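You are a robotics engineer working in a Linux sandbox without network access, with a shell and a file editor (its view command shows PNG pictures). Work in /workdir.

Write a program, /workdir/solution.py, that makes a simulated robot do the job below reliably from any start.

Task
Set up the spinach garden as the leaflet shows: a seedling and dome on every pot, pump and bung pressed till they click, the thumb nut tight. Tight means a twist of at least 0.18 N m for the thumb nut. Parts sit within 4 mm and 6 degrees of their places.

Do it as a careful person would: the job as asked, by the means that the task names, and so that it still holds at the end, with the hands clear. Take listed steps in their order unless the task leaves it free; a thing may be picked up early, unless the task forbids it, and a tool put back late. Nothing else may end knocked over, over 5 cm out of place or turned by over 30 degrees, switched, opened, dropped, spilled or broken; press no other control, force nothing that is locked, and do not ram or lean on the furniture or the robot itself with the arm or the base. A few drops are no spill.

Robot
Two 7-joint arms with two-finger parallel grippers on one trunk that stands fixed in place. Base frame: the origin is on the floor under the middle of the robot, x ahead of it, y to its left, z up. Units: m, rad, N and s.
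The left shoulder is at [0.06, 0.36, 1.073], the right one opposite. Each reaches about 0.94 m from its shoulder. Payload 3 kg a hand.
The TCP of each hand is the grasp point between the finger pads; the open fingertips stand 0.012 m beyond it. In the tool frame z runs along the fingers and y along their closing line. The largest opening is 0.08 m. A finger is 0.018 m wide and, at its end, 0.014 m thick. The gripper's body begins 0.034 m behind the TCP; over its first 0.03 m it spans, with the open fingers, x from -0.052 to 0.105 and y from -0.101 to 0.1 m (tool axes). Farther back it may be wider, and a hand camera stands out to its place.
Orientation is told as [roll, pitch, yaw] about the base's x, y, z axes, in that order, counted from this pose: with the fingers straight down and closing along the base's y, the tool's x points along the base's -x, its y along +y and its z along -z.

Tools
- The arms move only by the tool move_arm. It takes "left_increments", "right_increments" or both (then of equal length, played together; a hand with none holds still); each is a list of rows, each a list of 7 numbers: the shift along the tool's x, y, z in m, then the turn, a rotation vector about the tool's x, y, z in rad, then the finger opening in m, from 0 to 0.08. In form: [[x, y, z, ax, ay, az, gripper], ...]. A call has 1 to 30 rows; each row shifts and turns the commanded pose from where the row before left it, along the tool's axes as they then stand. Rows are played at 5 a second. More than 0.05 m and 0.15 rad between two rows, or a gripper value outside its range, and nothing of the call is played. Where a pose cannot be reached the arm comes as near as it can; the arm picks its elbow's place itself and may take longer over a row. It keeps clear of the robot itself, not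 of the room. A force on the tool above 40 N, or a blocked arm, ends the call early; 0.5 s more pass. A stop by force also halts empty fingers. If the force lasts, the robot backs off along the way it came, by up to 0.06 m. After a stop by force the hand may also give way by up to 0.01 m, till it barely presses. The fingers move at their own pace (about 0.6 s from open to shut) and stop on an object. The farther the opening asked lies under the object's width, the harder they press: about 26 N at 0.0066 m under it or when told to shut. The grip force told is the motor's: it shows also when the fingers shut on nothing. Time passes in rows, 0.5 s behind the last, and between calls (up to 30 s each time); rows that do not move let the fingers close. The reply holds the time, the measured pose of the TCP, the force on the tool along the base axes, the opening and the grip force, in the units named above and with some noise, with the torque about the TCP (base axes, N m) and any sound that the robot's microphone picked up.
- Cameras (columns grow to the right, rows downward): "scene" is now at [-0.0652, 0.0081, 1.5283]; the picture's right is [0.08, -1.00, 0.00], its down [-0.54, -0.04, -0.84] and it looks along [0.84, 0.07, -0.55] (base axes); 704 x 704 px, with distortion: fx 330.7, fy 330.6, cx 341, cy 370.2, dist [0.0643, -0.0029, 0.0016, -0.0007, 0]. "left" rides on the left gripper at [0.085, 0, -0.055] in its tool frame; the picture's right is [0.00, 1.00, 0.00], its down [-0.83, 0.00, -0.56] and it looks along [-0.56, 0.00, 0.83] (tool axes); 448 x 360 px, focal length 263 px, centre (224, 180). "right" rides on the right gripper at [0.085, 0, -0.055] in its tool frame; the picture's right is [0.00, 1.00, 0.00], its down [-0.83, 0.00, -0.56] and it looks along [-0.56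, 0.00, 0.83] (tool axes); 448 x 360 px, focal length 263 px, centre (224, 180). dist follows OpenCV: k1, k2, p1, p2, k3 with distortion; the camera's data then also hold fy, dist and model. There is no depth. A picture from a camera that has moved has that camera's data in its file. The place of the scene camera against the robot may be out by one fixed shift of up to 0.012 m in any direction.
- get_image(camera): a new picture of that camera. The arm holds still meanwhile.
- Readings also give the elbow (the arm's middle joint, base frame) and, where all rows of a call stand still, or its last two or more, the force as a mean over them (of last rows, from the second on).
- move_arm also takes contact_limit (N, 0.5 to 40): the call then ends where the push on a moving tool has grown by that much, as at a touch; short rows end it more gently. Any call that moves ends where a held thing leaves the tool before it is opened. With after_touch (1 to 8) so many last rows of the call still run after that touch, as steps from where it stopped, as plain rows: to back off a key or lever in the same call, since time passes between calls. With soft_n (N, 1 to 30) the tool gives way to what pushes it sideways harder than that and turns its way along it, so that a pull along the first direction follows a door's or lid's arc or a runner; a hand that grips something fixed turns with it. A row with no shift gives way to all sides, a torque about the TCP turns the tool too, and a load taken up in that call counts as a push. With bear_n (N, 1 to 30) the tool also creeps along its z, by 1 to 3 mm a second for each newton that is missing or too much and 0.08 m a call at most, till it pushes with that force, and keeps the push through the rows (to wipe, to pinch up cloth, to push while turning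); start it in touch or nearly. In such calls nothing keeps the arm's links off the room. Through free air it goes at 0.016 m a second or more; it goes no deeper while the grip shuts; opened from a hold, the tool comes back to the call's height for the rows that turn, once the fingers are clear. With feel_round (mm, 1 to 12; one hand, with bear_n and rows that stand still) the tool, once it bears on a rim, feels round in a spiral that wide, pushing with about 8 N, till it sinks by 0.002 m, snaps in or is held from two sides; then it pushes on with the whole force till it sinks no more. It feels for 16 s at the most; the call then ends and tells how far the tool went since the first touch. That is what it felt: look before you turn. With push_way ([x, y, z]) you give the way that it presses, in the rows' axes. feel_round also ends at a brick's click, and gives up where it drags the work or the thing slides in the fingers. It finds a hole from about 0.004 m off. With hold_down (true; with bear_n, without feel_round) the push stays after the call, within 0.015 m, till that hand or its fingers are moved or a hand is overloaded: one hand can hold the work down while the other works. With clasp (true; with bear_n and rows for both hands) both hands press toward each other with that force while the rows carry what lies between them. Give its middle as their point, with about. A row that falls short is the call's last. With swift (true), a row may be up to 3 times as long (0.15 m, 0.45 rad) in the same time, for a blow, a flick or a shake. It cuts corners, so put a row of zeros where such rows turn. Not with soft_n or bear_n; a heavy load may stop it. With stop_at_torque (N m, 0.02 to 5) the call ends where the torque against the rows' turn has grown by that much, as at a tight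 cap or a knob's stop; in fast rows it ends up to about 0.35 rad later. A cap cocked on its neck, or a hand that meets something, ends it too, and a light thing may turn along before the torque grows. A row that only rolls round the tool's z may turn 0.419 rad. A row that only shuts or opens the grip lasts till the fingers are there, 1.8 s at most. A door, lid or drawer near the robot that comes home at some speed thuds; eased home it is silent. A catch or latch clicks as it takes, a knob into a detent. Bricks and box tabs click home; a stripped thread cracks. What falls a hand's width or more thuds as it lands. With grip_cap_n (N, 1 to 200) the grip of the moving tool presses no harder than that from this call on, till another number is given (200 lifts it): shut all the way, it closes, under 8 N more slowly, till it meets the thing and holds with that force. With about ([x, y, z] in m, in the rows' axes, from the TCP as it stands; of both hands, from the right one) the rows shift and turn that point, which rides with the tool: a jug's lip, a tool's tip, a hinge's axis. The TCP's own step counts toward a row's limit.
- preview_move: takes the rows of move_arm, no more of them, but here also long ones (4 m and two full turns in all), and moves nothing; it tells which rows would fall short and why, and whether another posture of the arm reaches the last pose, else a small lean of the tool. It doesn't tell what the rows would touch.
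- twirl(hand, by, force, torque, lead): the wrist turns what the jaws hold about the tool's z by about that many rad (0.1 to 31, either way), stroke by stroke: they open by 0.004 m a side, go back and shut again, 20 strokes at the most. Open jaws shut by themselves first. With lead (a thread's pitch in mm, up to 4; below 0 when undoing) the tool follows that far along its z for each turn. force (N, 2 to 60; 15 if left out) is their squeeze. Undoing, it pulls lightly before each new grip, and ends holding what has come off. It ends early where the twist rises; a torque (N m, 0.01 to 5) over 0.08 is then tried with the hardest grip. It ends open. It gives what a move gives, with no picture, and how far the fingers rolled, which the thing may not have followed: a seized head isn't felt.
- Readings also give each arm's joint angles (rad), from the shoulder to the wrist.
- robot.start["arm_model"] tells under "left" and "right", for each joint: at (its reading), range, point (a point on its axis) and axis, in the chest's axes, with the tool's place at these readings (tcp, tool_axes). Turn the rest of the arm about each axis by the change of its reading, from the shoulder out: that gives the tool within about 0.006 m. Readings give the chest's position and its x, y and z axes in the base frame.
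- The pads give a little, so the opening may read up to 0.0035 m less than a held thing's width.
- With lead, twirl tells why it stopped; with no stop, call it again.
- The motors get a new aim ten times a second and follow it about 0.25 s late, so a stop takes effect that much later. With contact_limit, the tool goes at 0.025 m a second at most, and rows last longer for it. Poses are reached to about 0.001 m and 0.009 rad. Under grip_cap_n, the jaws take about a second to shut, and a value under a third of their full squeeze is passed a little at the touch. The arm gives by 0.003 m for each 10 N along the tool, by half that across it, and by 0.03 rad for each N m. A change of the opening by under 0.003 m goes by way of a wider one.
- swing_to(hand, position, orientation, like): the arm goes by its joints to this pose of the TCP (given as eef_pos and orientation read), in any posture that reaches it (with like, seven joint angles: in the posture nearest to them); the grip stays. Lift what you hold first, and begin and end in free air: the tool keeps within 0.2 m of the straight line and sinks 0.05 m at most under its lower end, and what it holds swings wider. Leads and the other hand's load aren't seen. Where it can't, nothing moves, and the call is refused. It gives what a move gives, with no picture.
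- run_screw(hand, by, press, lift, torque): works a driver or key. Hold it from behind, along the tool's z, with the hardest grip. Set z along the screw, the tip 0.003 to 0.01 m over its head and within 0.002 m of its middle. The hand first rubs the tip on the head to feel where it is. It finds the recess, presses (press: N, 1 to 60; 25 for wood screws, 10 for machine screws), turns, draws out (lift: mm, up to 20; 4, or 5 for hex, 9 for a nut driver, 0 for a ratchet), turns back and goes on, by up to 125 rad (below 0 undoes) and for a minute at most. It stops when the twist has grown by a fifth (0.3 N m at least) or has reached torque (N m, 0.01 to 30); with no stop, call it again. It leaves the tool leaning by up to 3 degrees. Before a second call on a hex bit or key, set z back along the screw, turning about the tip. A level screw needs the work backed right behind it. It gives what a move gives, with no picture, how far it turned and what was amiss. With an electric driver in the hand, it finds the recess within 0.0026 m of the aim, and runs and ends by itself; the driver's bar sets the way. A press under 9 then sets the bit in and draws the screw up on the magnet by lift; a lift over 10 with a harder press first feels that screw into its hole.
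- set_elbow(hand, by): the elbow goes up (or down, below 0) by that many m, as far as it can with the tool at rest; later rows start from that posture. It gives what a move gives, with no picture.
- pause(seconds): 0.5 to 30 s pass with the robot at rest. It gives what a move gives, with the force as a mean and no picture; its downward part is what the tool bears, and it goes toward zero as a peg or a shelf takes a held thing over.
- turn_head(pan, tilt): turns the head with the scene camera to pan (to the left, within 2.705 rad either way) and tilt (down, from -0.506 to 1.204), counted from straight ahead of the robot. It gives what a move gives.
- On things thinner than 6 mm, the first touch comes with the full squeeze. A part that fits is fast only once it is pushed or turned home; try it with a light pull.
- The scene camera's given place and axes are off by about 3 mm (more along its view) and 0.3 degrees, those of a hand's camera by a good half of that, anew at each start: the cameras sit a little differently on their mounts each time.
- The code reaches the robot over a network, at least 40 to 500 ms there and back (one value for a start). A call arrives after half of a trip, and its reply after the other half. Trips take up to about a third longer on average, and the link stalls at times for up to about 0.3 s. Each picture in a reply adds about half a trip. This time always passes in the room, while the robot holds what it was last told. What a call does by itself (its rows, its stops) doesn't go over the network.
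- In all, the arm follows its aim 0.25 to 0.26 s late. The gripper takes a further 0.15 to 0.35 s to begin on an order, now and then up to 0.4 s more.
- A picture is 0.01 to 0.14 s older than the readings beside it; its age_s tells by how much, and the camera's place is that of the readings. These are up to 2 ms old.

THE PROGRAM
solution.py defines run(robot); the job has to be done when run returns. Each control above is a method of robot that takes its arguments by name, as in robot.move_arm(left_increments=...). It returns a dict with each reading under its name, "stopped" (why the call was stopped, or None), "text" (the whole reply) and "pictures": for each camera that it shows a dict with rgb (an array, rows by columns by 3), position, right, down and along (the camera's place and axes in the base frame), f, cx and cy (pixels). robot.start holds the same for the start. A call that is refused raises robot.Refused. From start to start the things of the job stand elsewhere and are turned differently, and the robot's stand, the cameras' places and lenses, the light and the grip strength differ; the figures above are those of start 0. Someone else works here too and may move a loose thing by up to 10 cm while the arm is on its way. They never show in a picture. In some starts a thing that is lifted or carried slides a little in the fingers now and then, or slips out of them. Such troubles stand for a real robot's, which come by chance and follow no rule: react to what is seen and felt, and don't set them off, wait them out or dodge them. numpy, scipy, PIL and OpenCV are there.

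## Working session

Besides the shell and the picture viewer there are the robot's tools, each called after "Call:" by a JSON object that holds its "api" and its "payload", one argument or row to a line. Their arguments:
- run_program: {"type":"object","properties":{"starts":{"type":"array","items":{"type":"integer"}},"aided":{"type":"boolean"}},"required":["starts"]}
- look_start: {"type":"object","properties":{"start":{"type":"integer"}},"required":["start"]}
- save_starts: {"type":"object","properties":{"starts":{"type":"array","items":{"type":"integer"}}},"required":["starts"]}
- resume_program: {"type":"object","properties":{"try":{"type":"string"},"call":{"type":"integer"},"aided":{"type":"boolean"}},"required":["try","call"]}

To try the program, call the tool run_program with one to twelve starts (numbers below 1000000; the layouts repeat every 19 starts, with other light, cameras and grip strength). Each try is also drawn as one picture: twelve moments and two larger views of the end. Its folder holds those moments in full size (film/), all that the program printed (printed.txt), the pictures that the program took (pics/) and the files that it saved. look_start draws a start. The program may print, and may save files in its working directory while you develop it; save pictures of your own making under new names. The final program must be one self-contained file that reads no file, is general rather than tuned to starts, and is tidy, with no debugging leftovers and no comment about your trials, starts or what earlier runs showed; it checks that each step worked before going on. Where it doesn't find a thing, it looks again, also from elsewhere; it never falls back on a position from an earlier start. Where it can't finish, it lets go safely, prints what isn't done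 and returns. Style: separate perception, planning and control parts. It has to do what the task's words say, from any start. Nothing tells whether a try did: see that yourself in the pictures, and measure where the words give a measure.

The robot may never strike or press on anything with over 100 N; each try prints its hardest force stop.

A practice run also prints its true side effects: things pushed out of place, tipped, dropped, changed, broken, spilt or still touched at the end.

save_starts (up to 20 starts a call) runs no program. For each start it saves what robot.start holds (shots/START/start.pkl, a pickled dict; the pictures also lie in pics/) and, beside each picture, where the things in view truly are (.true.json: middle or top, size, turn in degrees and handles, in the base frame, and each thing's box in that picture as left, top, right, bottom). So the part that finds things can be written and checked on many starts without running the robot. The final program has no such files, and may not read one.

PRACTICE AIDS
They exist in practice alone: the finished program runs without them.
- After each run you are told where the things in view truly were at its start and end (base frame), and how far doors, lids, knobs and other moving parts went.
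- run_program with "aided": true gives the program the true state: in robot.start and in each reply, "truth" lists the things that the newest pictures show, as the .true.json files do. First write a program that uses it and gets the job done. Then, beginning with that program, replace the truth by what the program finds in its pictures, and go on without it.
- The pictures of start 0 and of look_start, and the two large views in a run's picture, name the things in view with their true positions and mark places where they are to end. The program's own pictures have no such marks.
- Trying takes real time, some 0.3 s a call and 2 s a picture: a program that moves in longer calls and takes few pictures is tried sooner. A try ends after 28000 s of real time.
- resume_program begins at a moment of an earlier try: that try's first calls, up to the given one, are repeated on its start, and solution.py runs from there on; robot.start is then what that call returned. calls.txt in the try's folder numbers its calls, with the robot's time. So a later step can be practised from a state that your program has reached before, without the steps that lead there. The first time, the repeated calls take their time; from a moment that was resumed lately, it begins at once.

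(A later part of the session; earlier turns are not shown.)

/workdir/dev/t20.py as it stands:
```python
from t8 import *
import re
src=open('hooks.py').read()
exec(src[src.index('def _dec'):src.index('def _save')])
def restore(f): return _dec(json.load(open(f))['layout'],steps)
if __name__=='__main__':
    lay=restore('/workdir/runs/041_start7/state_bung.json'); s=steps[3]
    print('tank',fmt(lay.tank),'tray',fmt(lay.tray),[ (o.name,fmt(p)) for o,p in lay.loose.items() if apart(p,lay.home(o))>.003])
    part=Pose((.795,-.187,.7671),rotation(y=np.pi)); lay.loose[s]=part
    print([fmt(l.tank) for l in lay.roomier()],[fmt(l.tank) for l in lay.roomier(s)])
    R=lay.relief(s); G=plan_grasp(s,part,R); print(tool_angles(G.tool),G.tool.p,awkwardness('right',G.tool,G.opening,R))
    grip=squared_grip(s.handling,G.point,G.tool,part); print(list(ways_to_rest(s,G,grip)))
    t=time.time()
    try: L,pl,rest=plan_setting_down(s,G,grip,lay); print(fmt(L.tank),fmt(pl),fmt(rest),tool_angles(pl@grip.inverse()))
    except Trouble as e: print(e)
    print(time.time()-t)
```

```bash
cd /workdir; cp keep/final_049.py solution.py; for s in 209 211; do echo "#### $s"; awk '/^== seedling 4/{p=1} p' runs/051_start$s/printed.txt | grep -v "^ *#\|rest \|fallen[0-9]\|search r\|fit tank\|neighb\|^missed" | cut -c1-125 | uniq | awk '/^gap/{g++; if(g>3) next} {print}' | head -30; done
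```

```text
#### 209
== seedling 4 (after call 250)
-- hover #250 [ 1.55  0.   -0.  ] z 56 w 24.0 part [ 671.2 -374.6  748. ] y-1.1 t0.0 [False, 0, 0]
    fit seedling: [ 672.6 -374.6  748. ] y-1.1 t0.0 d[ 1.4 -0.   0. ] m0.74 v0.83
    fit seedling: [ 672.6 -371.8  749.2] y-1.2 t4.8 d[0.2 2.9 1.2] m0.75 v0.46
TROUBLE seedling 4 DROPPED at 0.38
-- hover #260 [ 1.55  0.   -0.  ] z 56 w 24.0 part [ 672.6 -374.6  748. ] y-1.1 t0.0 [False, 0, 0]
   TRUE spinach seedling [0.636, -0.345, 0.76] -35.0 88
    fit seedling: [ 672.7 -375.1  748. ] y-1.1 t0.0 d[ 0.1 -0.5 -0. ] m0.33 v0.86
    search seedling 0.007 nothing
-- hunt #262
   TRUE spinach seedling [0.636, -0.345, 0.76] -35.0 88
-- hover #270 [-2.17  0.6   0.  ] z 30 w 21.9 part [ 626.1 -362.   763.6] y55.2 t98.6 [False, 0, 3]
   TRUE spinach seedling [0.636, -0.345, 0.76] -35.0 88
    fit seedling: [ 626.  -361.4  763.6] y56.2 t98.6 d[-0.1  0.7  0. ] m0.53 v1.00
   TRUE spinach seedling [0.637, -0.345, 0.76] -35.0 88
    fit seedling: [ 624.8 -359.3  764.1] y53.3 t102.2 d[-0.9  1.6  0.6] m0.49 v0.47
   TRUE spinach seedling [0.637, -0.346, 0.775] -35.0 88
-- set_down #285
-- hover #297 [-1.57  0.8   0.  ] z 46 w 21.9 part [ 615.6 -279.7  760. ] y-90.4 t90.0 [False, 0, 31]
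   TRUE spinach seedling [0.617, -0.301, 0.76] -179.0 88
    fit seedling: [ 615. -281.  760.] y-87.4 t90.0 d[-0.5 -1.3  0. ] m0.59 v1.00
-- hover #305 [-1.52  0.3   0.  ] z 46 w 21.9 part [ 615. -281.  760.] y-87.4 t90.0 [False, 0, 0]
   TRUE spinach seedling [0.617, -0.301, 0.76] -179.0 88
    fit seedling: [ 615.  -280.7  760. ] y-86.9 t90.0 d[-0.   0.3  0. ] m0.59 v1.00
   TRUE spinach seedling [0.617, -0.301, 0.76] -178.0 88
    fit seedling: [ 614.9 -280.1  761.3] y-86.6 t93.8 d[-0.1  0.1  1.6] m0.62 v0.65
   TRUE spinach seedling [0.617, -0.301, 0.774] -178.0 88
-- set_down #314
-- hover #323 [1.57 0.8  0.  ] z 46 w 21.9 part [ 614.2 -399.3  760. ] y89.5 t90.0 [False, 0, 33]
   TRUE spinach seedling [0.614, -0.378, 0.76] -1.0 88
#### 211
== seedling 4 (after call 213)
-- hover #213 [ 1.58  0.   -0.  ] z 56 w 24.0 part [ 682.2 -393.5  748. ] y0.8 t0.0 [False, 0, 0]
    fit seedling: [ 682.6 -393.6  748. ] y0.8 t0.0 d[ 0.4 -0.   0. ] m0.73 v0.85
    fit seedling: [ 682.6 -391.1  749.2] y0.7 t4.6 d[0.2 2.4 1.5] m0.84 v0.48
TROUBLE seedling 4 DROPPED at 0.24
-- hover #223 [ 1.58  0.   -0.  ] z 56 w 24.0 part [ 682.6 -393.5  748. ] y0.8 t0.0 [False, 0, 0]
   TRUE spinach seedling [0.76, -0.467, 0.752] 155.0 88
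    fit seedling: [ 682.7 -394.3  748. ] y0.8 t0.0 d[ 0.1 -0.8 -0. ] m0.30 v0.85
    search seedling 0.007 nothing
-- hunt #225
   TRUE spinach seedling [0.76, -0.467, 0.752] 155.0 88
-- hover #233 [1.15 0.   0.  ] z 30 w 21.8 part [ 751.5 -486.   754.3] y66.2 t94.2 [False, 0, 0]
   TRUE spinach seedling [0.76, -0.467, 0.752] 155.0 88
    fit seedling: [ 753.1 -486.8  754.3] y68.0 t94.2 d[ 1.6 -0.8  0. ] m0.65 v1.00
   TRUE spinach seedling [0.761, -0.467, 0.752] 156.0 88
    fit seedling: [ 752.4 -487.2  754.8] y66.1 t95.9 d[-0.8 -0.4  0.8] m0.36 v0.44
   TRUE spinach seedling [0.76, -0.467, 0.766] 156.0 88
-- set_down #248
-- hover #253 [ 1.57  0.8  -0.  ] z 46 w 21.8 part [ 625.2 -420.2  760. ] y90.2 t90.0 [False, 0, 32]
   TRUE spinach seedling [0.625, -0.398, 0.76] 179.0 88
    fit seedling: [ 626.3 -418.5  760. ] y91.5 t90.0 d[ 1.1  1.7 -0. ] m0.68 v1.00
   TRUE spinach seedling [0.625, -0.398, 0.76] 180.0 87
    fit seedling: [ 625.6 -418.1  765.1] y90.6 t96.5 d[-0.7  1.1  5. ] m0.79 v0.61
   TRUE spinach seedling [0.625, -0.399, 0.775] 180.0 87
   TRUE spinach seedling [0.668, -0.09, 0.867] 154.0 176
    fit pot: [669.1 -89.1 781.8] y0.7 t0.0 d[0.9 0.6 0. ] m0.76 v0.78
gap seedling 4 40.8
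   TRUE spinach seedling [0.668, -0.089, 0.859] 154.0 176
    slid [ -0.5  -5.7 -14. ] 0.142 0.63 0.57
gap seedling 4 14.0
```

```bash
cd /workdir; cat dev/show.py | head -30; for s in 209 211 208 212 213; do echo "$s: $(awk '/^== seedling 4/{p=1} /^== (dome 1|review)/{p=0} p' runs/051_start$s/printed.txt | grep -o "look v[0-9]*r\|^-- h[a-z]*" | sed 's/look //' | tr '\n' ' ' | cut -c1-230)"; done; cat dev/load.py; sed -n 1,40p dev/t25.py
```

```text
# show.py rundir cols scale tags...  -> tmp/a.png with the logged fits drawn
from load import *
import sys

SH={v.name:v for v in list(globals().values()) if isinstance(v,Shape)}
def loadv(f):
    d=pic(f); return d,View(d,d['opening'],Pose(d['mount'][0],np.array(d['mount'][1])))
if __name__=='__main__':
  run=sys.argv[1]; cols=int(sys.argv[2]); sc=float(sys.argv[3]); L=[]
  fs=sorted(glob.glob(f'/workdir/runs/{run}*/v*.json'))
  for f in fs:
    n=int(os.path.basename(f)[1:-6]); ok=not sys.argv[4:]
    for a in sys.argv[4:]:
        lo,_,hi=a.partition('-'); ok|=int(lo)<=n<=int(hi or lo)
    if not ok: continue
    d,v=loadv(f[:-5]); last={}
    for x in d['fits']: last[x[0]]=x
    im=draw(v,[(SH[x[0]],Pose(x[1],np.array(x[2]))) for x in last.values() if x[0] in SH and not os.environ.get('RAW')],sc)
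    cv2.putText(im,os.path.basename(f)[:-5],(3,12),0,.45,(0,255,255),1); L.append(im)
  grid(L,cols,'/workdir/tmp/a.png')
209: -- hover v252r v256r v258r -- hover v262r -- hunt v266r v270r -- hover v279r v283r v285r -- hover v305r -- hover v308r v312r v314r -- hover v326r v330r v332r v338r v342r v347r v352r v356r v361r v365r v369r v373r v377r v382r v386r 
211: -- hover v215r v219r v221r -- hover v225r -- hunt v229r v233r -- hover v242r v246r v248r -- hover v256r v260r v262r v268r v272r v277r v281r v285r v289r v293r v297r v301r v305r v309r v313r v318r v322r v326r v366r 
208: -- hover v317r v321r v323r -- hover v327r -- hunt v331r v335r -- hover v337r v341r v343r v345r v350r 
212: -- hover v239r v243r v245r -- hover v249r -- hunt v253r v257r -- hover v259r v263r v265r v267r v272r 
213: -- hover v221r v225r v227r -- hover v231r -- hunt v235r -- hover v240r v244r v246r -- hover v252r v256r v258r v264r v270r 
import glob,json,pickle,time,os
for _f in sorted(glob.glob('/workdir/src/*.py')): exec(compile(open(_f).read(),_f,'exec'))
np.set_printoptions(suppress=True,linewidth=200)
def pic(path):
    d=json.load(open(path+'.json')); d['rgb']=cv2.imread(path+'.png')[:,:,::-1].copy(); return d
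def mp(d): return Pose(d[:3],rotation(*d[3:]))
def draw(view,items,scale=1.5,gain=1.2):
    rgb=(255*(view.rgb/255.)**(1/gain)).astype(np.uint8)
    im=cv2.resize(rgb[:,:,::-1],None,fx=scale,fy=scale,interpolation=cv2.INTER_CUBIC)
    for sh,pose in items:
        P,_,_=visible_outline(view,sh,pose)
        for p in (view.project(P)+.5)*scale-.5: cv2.circle(im,tuple(int(a*16) for a in p),12,(255,0,255),-1,cv2.LINE_AA,4)
    return np.ascontiguousarray(im[::-1,::-1])
def grid(L,cols,out):
    L=list(L)
    while len(L)%cols: L.append(L[0]*0)
    cv2.imwrite(out,np.vstack([np.hstack(L[i:i+cols]) for i in range(0,len(L),cols)]))
def fmt(p): return f"{np.round(p.p*1000,1)} yaw {np.degrees(p.yaw):.1f} tilt {np.degrees(p.tilt):.1f}"
# benchmark of hunts: per view, rank of the truth
from t20 import *
from show import loadv
cases=pickle.load(open('hunts.pkl','rb')); only=sys.argv[1].split(','); part=int(sys.argv[2]) if sys.argv[2:] else None
tot=0; good=0; first=0; T=0
for i,(d,st,views,p,R,m) in enumerate(cases):
    s=next(s for s in steps if s.name==st); shape=s.shape
    if only!=['all'] and shape.name not in only or (part is not None and i%2!=part): continue
    try: lay=restore(f"{d}/state_{st.replace(' ','')}.json")
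    except Exception as e: continue
    true=Pose(p,np.array(R)); out=[]
    atts=attitudes(shape,False)+attitudes(shape,True)
    att,turn=min(atts,key=lambda a:abs(Pose(R=a[0]).tilt-true.tilt))
    if abs(Pose(R=att).tilt-true.tilt)>.25 or shape in (DECK,LAMP) or (shape is PUMP and true.tilt>.3): continue
    ground,covers=lay.relief(s),lay.things(s)
    for tag in views[:6]:
        meta,v=loadv(f'{d}/{tag}'); g=[f for f in meta['fits'] if f[4].startswith('search r180')]
        if not g: continue
        spot=np.array(g[0][5]); mid=true@shape.middle
        if np.abs(mid-spot)[:2].max()>.175 or visible_outline(v,shape,true,covers)[2]<.6: continue
        t=time.process_time()
        if hasattr(v,'explain'): v.explain(covers)
        found=search(v,shape,Pose(spot,rotation(z=lay.home(s).yaw)@att).at_height(TABLE+.02),.18,turn,covers,ground); T+=time.process_time()-t
        found=[f for f in found if f.match>.3 and is_vacant(shape,f.pose,covers)]
        r=[k for k,f in enumerate(found) if np.linalg.norm(f.pose@shape.middle-mid)<.012]
        tot+=1; good+=bool(r); first+=r[:1]==[0]
        out.append(f"{tag}:{r[0] if r else '-'}/{fit(v,shape,true,covers=covers).match:.2f}")
    if any(':0/' not in o for o in out): print(os.path.basename(d),st,f"t{np.degrees(true.tilt):.0f}",*out,flush=True)
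print('views',tot,'found',good,'first',first,f'{T:.0f}s')
```

```bash
cd /workdir; ls; cmp solution.py keep/final_049.py && echo same; wc -l src/*.py; ls runs | tail -15
```

```text
build.py
crop.py
dev
geo.py
keep
kin.py
lib0.py
mont.py
pics
runs
shots
solution.py
src
src_old1
src_old2
src_old3
src_old4
src_old5
src_old6
src_old7
src_old8
src_old9
start0
tmp
same
   129 src/a_geometry.py
   216 src/b_shapes.py
   408 src/c_perception.py
   520 src/d_planning.py
   133 src/e_arm.py
   586 src/f_job.py
  1992 total
049_start154
049_start155
049_start156
049_start157
049_start158
049_start159
049_start160
049_start161
050_start152
051_start208
051_start209
051_start210
051_start211
051_start212
051_start213
```

```bash
cd /workdir; cat src/c_perception.py
```

```text
# =============================================================================
# Perception
# =============================================================================

# The hand camera in the tool frame: its axes are the picture's right, down and along.
CAMERA = Pose([0.085, 0, -0.0558], np.array([[0, -0.8269, -0.5624], [1, 0, 0], [0, -0.5624, 0.8269]]))
# Dark outline of one finger pad in the tool frame, with the fingers wide open.
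PAD_OUTLINE = MM * np.array([
    (9, 38.66, 9.05), (9, 49.62, 9.03), (9, 49.21, -5.46), (-9, 48.27, -5.77), (-9, 40.39, -5.58), (-9, 40.22, 0.97)])
WIDE_OPEN = 0.08

# How loosely a fit may move a pose: shifts along, and turns about, x, y and z.
ON_LEVEL = np.array([0.02, 0.02, 1e-6, 1e-6, 1e-6, 0.1])
ANY_WAY = np.array([0.01, 0.01, 0.01, 0.1, 0.1, 0.1])
IN_PADS = np.array([0.004, 0.001, 0.004, 0.02, 0.1, 0.05])
FINGERS_PLAY = np.array([0.0002, 0.0005, 0.0002, 0.005, 0.002, 0.005])
SLIDING = np.array([0.0007, 0.0005, 0.002, 0.005, 0.03, 0.005])
SPINNING = np.array([0.0007, 0.0005, 0.002, 0.005, 0.03, 0.1])
ON_TENON = np.array([0.005, 0.005, 0.0003, 0.03, 0.03, 0.05])
SURE = 0.55     # share of an outline that has to match for a thing to count as seen
FAINT, CRISP = 0.018, 0.06      # contrasts of the edges of clear and of opaque things

COLOURS = {
    "black": lambda r, g, b, level: max(r, g, b) < 0.62 * level,
    "pale": lambda r, g, b, level: r + g + b > 1.7 * level and b > 0.45 * max(r, g),
    "green": lambda r, g, b, level: g > 0.95 * r and g > 1.6 * b,
    "blue": lambda r, g, b, level: b > 1.25 * r,
    "red": lambda r, g, b, level: r > 1.9 * g,
    "brown": lambda r, g, b, level: r > 1.08 * g and g < 0.8 * level,
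}


def covered(points, eye, covers):
    """Which points lie behind one of the covers, each a shape and its pose."""
    hidden = np.zeros(len(points), bool)
    sight = unit(points - eye)
    for shape, pose in covers:
        near = ~hidden & (np.linalg.norm(np.cross(sight, pose @ shape.middle - eye), axis=1) < shape.radius)
        if near.any():
            back = pose.inverse()
            hidden[near] = shape.hides(back @ points[near], back @ eye)
    return hidden


class View:
    """One picture of a hand camera, with the camera's place in the base frame."""

    BINS = 8

    def __init__(self, picture, opening, mount):
        left, _, right = np.linalg.svd(np.array([picture[axis] for axis in ("right", "down", "along")]).T)
        told = Pose(picture["position"], left @ right)
        self.tool = told @ CAMERA.inverse()
        self.camera = told @ mount
        self.focal = float(picture["f"])
        self.centre = np.array([picture["cx"], picture["cy"]]) - 0.5
        self.rgb = np.asarray(picture["rgb"])
        self.image = cv2.GaussianBlur(self.rgb.astype(np.float32), (0, 0), 0.7)
        self.size = np.array(self.image.shape[1::-1])
        self.level = float(np.median(self.image[..., 1]))
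        self.clear = self.mask_fingers(opening)
        self.responses = {}

    def project(self, points):
        local = (points - self.camera.p) @ self.camera.R
        return local[..., :2] / np.maximum(local[..., 2:], 0.005) * self.focal + self.centre

    def mask_fingers(self, opening):
        clear = np.zeros(self.image.shape[:2], np.uint8)
        clear[3:-3, 3:-3] = 1
        pad = [(y, z) for y in (-2, 15.5) for z in (-7, 10.5)]
        shank = [(6, -5), (15.5, -5), (18, -35), (32, -35)]
        for side in (-1, 1):
            for section in (pad, shank):
                corners = [(x * MM, side * (opening / 2 + y * MM), z * MM) for x in (-10, 10) for y, z in section]
                pixels = np.round(self.project(self.tool @ corners)).astype(np.int32)
                cv2.fillConvexPoly(clear, cv2.convexHull(pixels), 0)
        return clear

    def shows(self, pixels):
        column, row = np.moveaxis(np.clip(np.round(pixels), 0, self.size - 1).astype(int), -1, 0)
        return self.clear[row, column] > 0

    def edge_pixels(self, points, directions):
        """Pixels of edge points, and the edges' normals in the picture."""
        pixels = self.project(points)
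        along = self.project(points + 0.1 * MM * directions) - pixels
        along /= np.linalg.norm(along, axis=1, keepdims=True) + 1e-12
        return pixels, np.c_[-along[:, 1], along[:, 0]]

    def nearest_edges(self, pixels, normals, reach):
        """For each pixel: how far along its normal an edge lies, and how plain it is (0 to 1)."""
        if len(pixels) == 0:
            return np.zeros(0), np.zeros(0)
        steps = np.arange(-reach - 1, reach + 1.01, 0.5)
        along = np.c_[-normals[:, 1], normals[:, 0]]
        profile = 0
        for side in (-1, 0, 1):
            grid = (pixels[:, None] + normals[:, None] * steps[:, None] + side * along[:, None]).astype(np.float32)
            profile = profile + cv2.remap(self.image, grid[..., 0], grid[..., 1], cv2.INTER_LINEAR,
                                          borderMode=cv2.BORDER_REPLICATE) / 3
        slope = np.linalg.norm(profile[:, 2:] - profile[:, :-2], axis=2)
        steps, inner = steps[1:-1], slope[:, 1:-1]
        peaks = (inner >= slope[:, 2:]) & (inner >= slope[:, :-2])
        merit = np.where(peaks, np.sqrt(inner) * np.exp(-(steps[1:-1] / reach) ** 2), 0)
        rows, best = np.arange(len(pixels)), merit.argmax(1) + 1
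        before, peak, after = (slope[rows, best + shift] for shift in (-1, 0, 1))
        offsets = steps[best] + np.clip(0.25 * (before - after) / np.minimum(before - 2 * peak + after, -1e-6), -1, 1)
        contrast = peak / (profile[rows, best + 1].mean(1) + 25)
        return offsets, np.where(merit.max(1) > 0, np.clip((contrast - 0.02) / 0.05, 0, 1), 0)

    @classmethod
    def bins_of(cls, normals):
        return np.round(np.arctan2(normals[:, 1], normals[:, 0]) * cls.BINS / np.pi).astype(int) % cls.BINS

    def edge_responses(self, contrast):
        """For each of some normal directions: how near an edge by each pixel comes to this contrast."""
        if contrast not in self.responses:
            gx, gy = (cv2.Sobel(self.image, cv2.CV_32F, *order, scale=1 / 8) for order in ((1, 0), (0, 1)))
            scale = contrast * (self.image.mean(2) + 25)
            angles = np.arange(self.BINS) * np.pi / self.BINS
            slopes = [np.linalg.norm(np.cos(a) * gx + np.sin(a) * gy, axis=2) / scale for a in angles]
            layers = []
            for index, slope in enumerate(slopes):
                plain = np.clip(slope - 2 * slopes[index - self.BINS // 2] - 1 / 6, 0, 1)
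                spread = cv2.GaussianBlur(cv2.dilate(plain, np.ones((3, 3))), (0, 0), 1.2)
                layers.append(np.where(self.clear, spread, 0.25))
            self.responses[contrast] = np.array(layers, np.float32)
        return self.responses[contrast]

    def uncovered(self, points, covers):
        """Which points lie in the picture, behind neither the fingers nor one of the covering shapes."""
        seen = self.shows(self.project(points))
        seen[seen] = ~covered(points[seen], self.camera.p, covers)
        return seen

    def has_colour(self, shape, pose, covers=(), hidden=False):
        """Whether the shape's colour shows where the pose puts it; `hidden` is the answer if that is out of sight."""
        if shape.colour is None:
            return True
        spots = pose @ shape.spots
        pixels = np.round(self.project(spots[self.uncovered(spots, covers)])).astype(int)
        if len(pixels) == 0:
            return hidden
        return bool(COLOURS[shape.colour](*np.median(self.image[pixels[:, 1], pixels[:, 0]], axis=0), self.level))


class Sighting:
    """A fitted pose, the share of its outline that the picture bears out, and the share that is in view.

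    Its merit is low as well where only the edges of one direction match, as on any straight thing.
    """

    def __init__(self, pose, match=0.0, in_view=0.0, crosswise=1.0):
        self.pose, self.match, self.in_view = pose, match, in_view
        self.merit = match * min(1.0, 0.4 + in_view) * min(1.0, 0.5 + crosswise)


def merit(sighting):
    return sighting.merit


def robust_step(slopes, offsets, weights, leeway, drift, reach):
    """Least-squares step that brings model edges onto picture edges, held back by the leeway."""
    step = np.zeros(len(leeway))
    for _ in range(5):
        trust = weights / (1 + ((offsets - slopes @ step) / (0.3 * reach)) ** 2)
        normal = slopes.T @ (slopes * trust[:, None]) + np.diag(leeway ** -2.0)
        step = np.linalg.solve(normal, slopes.T @ (trust * offsets) - drift / leeway ** 2)
    return step


def visible_outline(view, shape, pose, covers=()):
    """Edge points and directions of a shape in the base frame, and the share of them in view."""
    points, directions = shape.outline(pose.inverse() @ view.camera.p)
    points, directions = pose @ points, directions @ pose.R.T
    seen = view.uncovered(points, covers)
    return points[seen], directions[seen], float(seen.mean()) if len(seen) else 0.0


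def edge_equations(view, shape, pose, covers, axes, reach):
    """For each edge point in view: how it moves with the pose, how far its edge is, how plain; and their share."""
    points, directions, in_view = visible_outline(view, shape, pose, covers)
    if len(points) < 12:
        return np.zeros((0, 6)), np.zeros(0), np.zeros(0), in_view
    pixels, normals = view.edge_pixels(points, directions)
    motions = [np.tile(axis, (len(points), 1)) for axis in axes.R.T]
    motions += [np.cross(axis, points - axes.p) for axis in axes.R.T]
    slopes = np.array([((view.project(points + 1e-6 * m) - pixels) * normals).sum(1) / 1e-6 for m in motions]).T
    if shape.is_round:
        spin = axes.R.T @ pose.R[:, 2]
        slopes[:, 3:] -= np.outer(slopes[:, 3:] @ spin, spin)
    return slopes, *view.nearest_edges(pixels, normals, reach), in_view


def fit(view, shape, pose, leeway=ON_LEVEL, frame=None, covers=(), reaches=(5, 3, 2, 1.5), also=()):
    """Refines a pose on the edges in a view, and `also` in others; `covers` are shapes that may stand in front."""
    frame = frame or Pose(pose.p)
    start, drift = pose, np.zeros(6)
    for reach in reaches:
        axes = frame @ Pose(drift[:3])
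        *columns, in_view = zip(*[edge_equations(one, shape, pose, covers, axes, reach) for one in (view, *also)])
        slopes, offsets, weights = (np.concatenate(column) for column in columns)
        if len(offsets) == 0:
            return Sighting(pose)
        step = robust_step(slopes, offsets, weights, leeway, drift, reach)
        drift = drift + step
        pose = start.nudged(drift, frame)
    found = np.minimum(2 * weights, 1) * (np.abs(offsets - slopes @ step) < 0.9)
    lengthwise = np.abs(slopes[:, :3] @ frame.R.T @ pose.R[:, 2]) < 0.15 * np.linalg.norm(slopes[:, :3], axis=1)
    crosswise = float(found[~lengthwise].sum() / max(1, (~lengthwise).sum()))
    return Sighting(pose, float(found.mean()), max(in_view), crosswise)


def fit_fallen(views, shape, pose, covers):
    """A pose refined on some views: in the attitude given, or in another if that fits much better."""
    level = fit(views[0], shape, pose, covers=covers, also=views[1:])
    if len(views) == 1:
        return level
    free = fit(views[0], shape, pose, ANY_WAY, covers=covers, reaches=(8, 5, 3, 2, 2, 1.5), also=views[1:])
    lowest = [(sighting.pose @ shape.hull)[:, 2].min() for sighting in (free, level)]
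    sunk = lowest[0] < min(lowest[1], TABLE + TRAY_LEVEL) - 3 * MM
    return free if free.match > level.match + 0.12 and not sunk else level


def outline_scores(view, shape, pose, shifts, covers=()):
    """How well the picture's edges agree with the shape at each of some shifts of its pose."""
    points, directions = shape.outline(pose.inverse() @ view.camera.p)
    points, directions = pose @ points, directions @ pose.R.T
    seen = ~covered(points, view.camera.p, covers)
    points, directions = points[seen], directions[seen]
    if len(points) == 0:
        return np.zeros(len(shifts))
    stride = max(1, len(points) // 120)
    points, directions = points[::stride], directions[::stride]
    bins = View.bins_of(view.edge_pixels(points, directions)[1])
    local, steps = (np.float32(v @ view.camera.R).T for v in (points - view.camera.p, shifts))
    scale = np.float32(view.focal) / np.maximum(local[2] + steps[2][:, None], np.float32(0.005))
    column, row = (np.clip((local[k] + steps[k][:, None]) * scale + np.float32(view.centre[k] + 0.5),
                           0, int(view.size[k]) - 1).astype(np.int32) for k in (0, 1))
    return view.edge_responses(FAINT if shape is DOME else CRISP)[bins, row, column].mean(1)


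def search(view, shape, guess, radius, turn=0.0, covers=(), ground=None, keep=4):
    """Sightings of a shape within a radius and a turn of a guess, the best first.

    They have the guess's tilt, and its height unless a ground is given for them to rest on.
    """
    pitch = 2.5 * np.linalg.norm(guess @ shape.middle - view.camera.p) / view.focal
    extent = np.abs((shape.hull @ guess.R.T)[:, :2]).max()
    count = int(turn * extent / pitch / 1.5)
    tiles = int(np.ceil(radius / max(0.045 if ground else 0.03, extent)))
    half = radius / tiles
    offsets = np.linspace(-half, half, 2 * int(np.ceil(half / pitch)) + 1)
    middles = (2 * np.arange(tiles) + 1 - tiles) * half
    level_shifts = np.array([(x, y, 0) for x in offsets for y in offsets])
    hits = []
    for x, y in itertools.product(middles, middles):
        for yaw in np.linspace(-turn, turn, 2 * count + 1) if count else [0.0]:
            pose = Pose(guess.p + (x, y, 0), rotation(z=yaw) @ guess.R)
            shifts = ground.rest(shape, pose, level_shifts) if ground else level_shifts
            scores = outline_scores(view, shape, pose, shifts, () if ground else covers)
            hits += [(scores[i], pose.moved(*shifts[i])) for i in np.argsort(-scores)[:12]]
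    marks = shape.hull[:: len(shape.hull) // 8]
    tried, found = [], []
    for _, pose in sorted(hits, key=lambda hit: -hit[0]):
        pixels = view.project(pose @ marks)
        is_new = all(np.linalg.norm(pixels - other, axis=1).max() > 6 for other in tried)
        if is_new and view.has_colour(shape, pose, covers):
            tried.append(pixels)
            found.append(fit(view, shape, pose, covers=covers))
            if len(found) == keep:
                break
    return sorted(found, key=merit, reverse=True)


def is_vacant(shape, pose, things):
    """Whether no other part of its kind is known to be where a part is seen."""
    others = [other @ shape.middle for kind, other in things if kind is shape]
    return all(np.linalg.norm(pose @ shape.middle - other) > 20 * MM for other in others)


def lying_tilt(shape):
    return QUARTER - {POT: 0.27, STICK: 0.09}.get(shape, 0)


def attitudes(shape, rare):
    """The ways in which a dropped part may come to rest, each with how far it may be turned: upright or on its
    side, or else the rare ones: propped up on something, or upside down."""
    if shape in (DECK, LAMP):
        slants = [(x, 0) for x in (-0.33, -0.15, 0.15, 0.33)] + [(0, y) for y in (-0.45, -0.2, 0.2, 0.45)]
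        return [(rotation(x, y), 0.4) for x, y in slants] if rare else [(rotation(), 0.9)]
    if rare:
        tilts = (0.2, 0.45, 0.9, 1.15, 1.35, 1.8) if shape is POST else (0.45, 1.0, 2.0)
        return [(rotation(y=np.pi), 0)] * (shape in STANDS_ON_ITS_HEAD) + [(rotation(y=tilt), np.pi) for tilt in tilts]
    sides = [rotation(y=lying_tilt(shape))] + [rotation(x=QUARTER)] * (shape is PUMP)
    return [(rotation(), {PUMP: QUARTER, POST: QUARTER / 2}.get(shape, 0))] + [(side, np.pi) for side in sides]


def locate(view, shape, guess, covers=(), plain=0.8):
    """Sighting of a thing that is where it was thought to be, or very near."""
    found = [fit(view, shape, guess, covers=covers)]
    if found[0].match < plain:
        found += search(view, shape, guess, 0.007, 0.0 if shape.is_round else 0.04, covers)
    return max(found, key=merit)


def turn_to_nozzle(views, pose, covers):
    """The pump's body looks alike from four sides; of those poses, the one at which the nozzle shows."""
    def evidence(pump):
        return sum(view.has_colour(NOZZLE, pump, [*covers, (PUMP_BULK, pump)], hidden=0.4) for view in views)

    middle = Pose(PUMP_BULK.middle)
    poses = [pose @ Pose(middle.p, rotation(y=turn * QUARTER)) @ middle.inverse() for turn in range(4)]
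    return max((pump for pump in poses if pump.R[2, 2] > -0.8), key=evidence, default=pose)


def locate_astray(view, overviews, shape, guess, covers):
    """Sighting from close by of a part that may have fallen; where it is not plain, the overviews help."""
    guesses = [turn_to_nozzle([view, *overviews], guess, covers) if shape is PUMP else guess]
    if shape in STANDS_ON_ITS_HEAD and np.sin(guess.tilt) < 0.3:
        guesses.append(guess @ Pose(2 * shape.middle, rotation(y=np.pi)))
    near = max((locate(view, shape, pose, covers) for pose in guesses), key=lambda sighting: sighting.match)
    joint = fit_fallen([view, *overviews], shape, near.pose, covers)
    return near if near.match > joint.match + 0.15 * (near.match < 0.8) or near.match < 0.35 else joint


class Imprint:
    """The edges of a part as the hand camera saw them when it was grasped; they move only if the part slides."""

    def __init__(self, view, shape, grip, covers=()):
        pose = fit(view, shape, view.tool @ grip, IN_PADS, view.tool, covers).pose
        points, directions, _ = visible_outline(view, shape, pose, covers)
        pixels, normals = view.edge_pixels(points, directions)
        offsets, weights = view.nearest_edges(pixels, normals, 2)
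        telling = (weights > 0.7) & (np.abs(normals[:, 1]) > 0.5)
        self.pixels, self.normals = (pixels + offsets[:, None] * normals)[telling], normals[telling]

    def holds(self, view):
        """Whether those edges are still there, give or take the fingers' sideways play."""
        if len(self.pixels) < 4:
            return False
        shares = []
        for play in (0, -1, 1):
            offsets, weights = view.nearest_edges(self.pixels + (play, 0), self.normals, 2)
            shares.append(np.mean((np.abs(offsets) < 1) & (weights > 0.2)))
        print("    rest", round(max(shares), 2), len(self.pixels))  # DEV
        return max(shares) > 0.66


def slid_grip(view, shape, grip, least):
    """The pose in the tool frame of a part that has slid down or swung in the fingers; None if it shows no such change.

    The pump may also have spun about its round nozzle.
    """
    held = view.tool @ grip
    shifts = np.array([(0, 0, -z) for z in np.arange(-3, 35 if shape is POST else 14, 0.6) * MM])
    swings = np.arange(-0.3, 0.301, 0.01 if shape.radius > 0.06 else 0.03)
    spins, leeway = (np.arange(-0.3, 0.301, 0.06), SPINNING) if shape is PUMP else ([0], SLIDING)
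    hits = []
    for swing, spin in itertools.product(swings, spins):
        pose = held.nudged(np.array([0, 0, 0, 0, swing, spin]), view.tool)
        scores = outline_scores(view, shape, pose, shifts)
        hits.append((scores.max(), pose.moved(*shifts[scores.argmax()])))
    hits.sort(key=lambda hit: -hit[0])
    best = max((fit(view, shape, pose, leeway, view.tool, reaches=(3, 2, 1.5)) for _, pose in hits[:6]), key=merit)
    unmoved = fit(view, shape, held, FINGERS_PLAY, view.tool, reaches=(2, 1.5))
    print("    slid", np.round((best.pose.p - held.p) * 1000, 1), round(turn_between(best.pose, held), 3), round(best.merit, 2), round(unmoved.merit, 2))  # DEV
    moved = np.linalg.norm(best.pose.p - held.p) > 2 * MM or turn_between(best.pose, held) > 0.04
    return view.tool.inverse() @ best.pose if moved and best.merit > max(least, unmoved.merit + 0.15) else None


def mount_from_fingers(picture, opening):
    """How a hand camera sits on its mount, from where its wide open finger pads show; None if unclear."""
    outline = PAD_OUTLINE + [0, (opening - WIDE_OPEN) / 2, 0]
    edges = [line_samples(*np.array(ends) * [1, side, 1], spacing=0.6 * MM, most=14)
             for side in (-1, 1) for ends in zip(outline, outline[1:])]
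    view = View(picture, opening, Pose())
    told = view.camera
    points = view.tool @ np.vstack([edge[0][2:-2] for edge in edges])
    directions = np.vstack([edge[1][2:-2] for edge in edges]) @ view.tool.R.T
    normals = view.edge_pixels(points, directions)[1]

    def pixels_at(drift):
        view.camera = told @ Pose(drift[:3], rotation(*drift[3:]))
        return view.project(points)

    def darkness(drift):
        pixels = pixels_at(drift)
        inward = normals * np.sign((points - view.tool.p) @ view.tool.R[:, 1])[:, None]
        sides = [np.clip(pixels + 2 * way * inward, 0, view.size - 1).astype(int) for way in (-1, 1)]
        outer, inner = (view.image[side[:, 1], side[:, 0]].sum(1) + 30 for side in sides)
        return np.minimum(np.log(outer / inner), 0.6).mean()

    across, along = np.arange(-5, 5.1) * MM, np.arange(-7, 7.1) * MM
    drift = max((np.array([x, y, z, 0, 0, 0]) for x in across for y in across for z in along), key=darkness)
    leeway = np.array([0.003, 0.003, 0.003, 0.0005, 0.0005, 0.002])
    for reach in (3, 2, 1.5):
        pixels = pixels_at(drift)
        offsets, weights = view.nearest_edges(pixels, normals, reach)
        slopes = np.array([((pixels_at(drift + 1e-6 * e) - pixels) * normals).sum(1) / 1e-6 for e in np.eye(6)]).T
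        step = robust_step(slopes, offsets, weights, leeway, drift, reach)
        drift = drift + step
    if np.mean((weights > 0.5) & (np.abs(offsets - slopes @ step) < 0.7)) < 0.7:
        return None
    return Pose(drift[:3], rotation(*drift[3:]))
```

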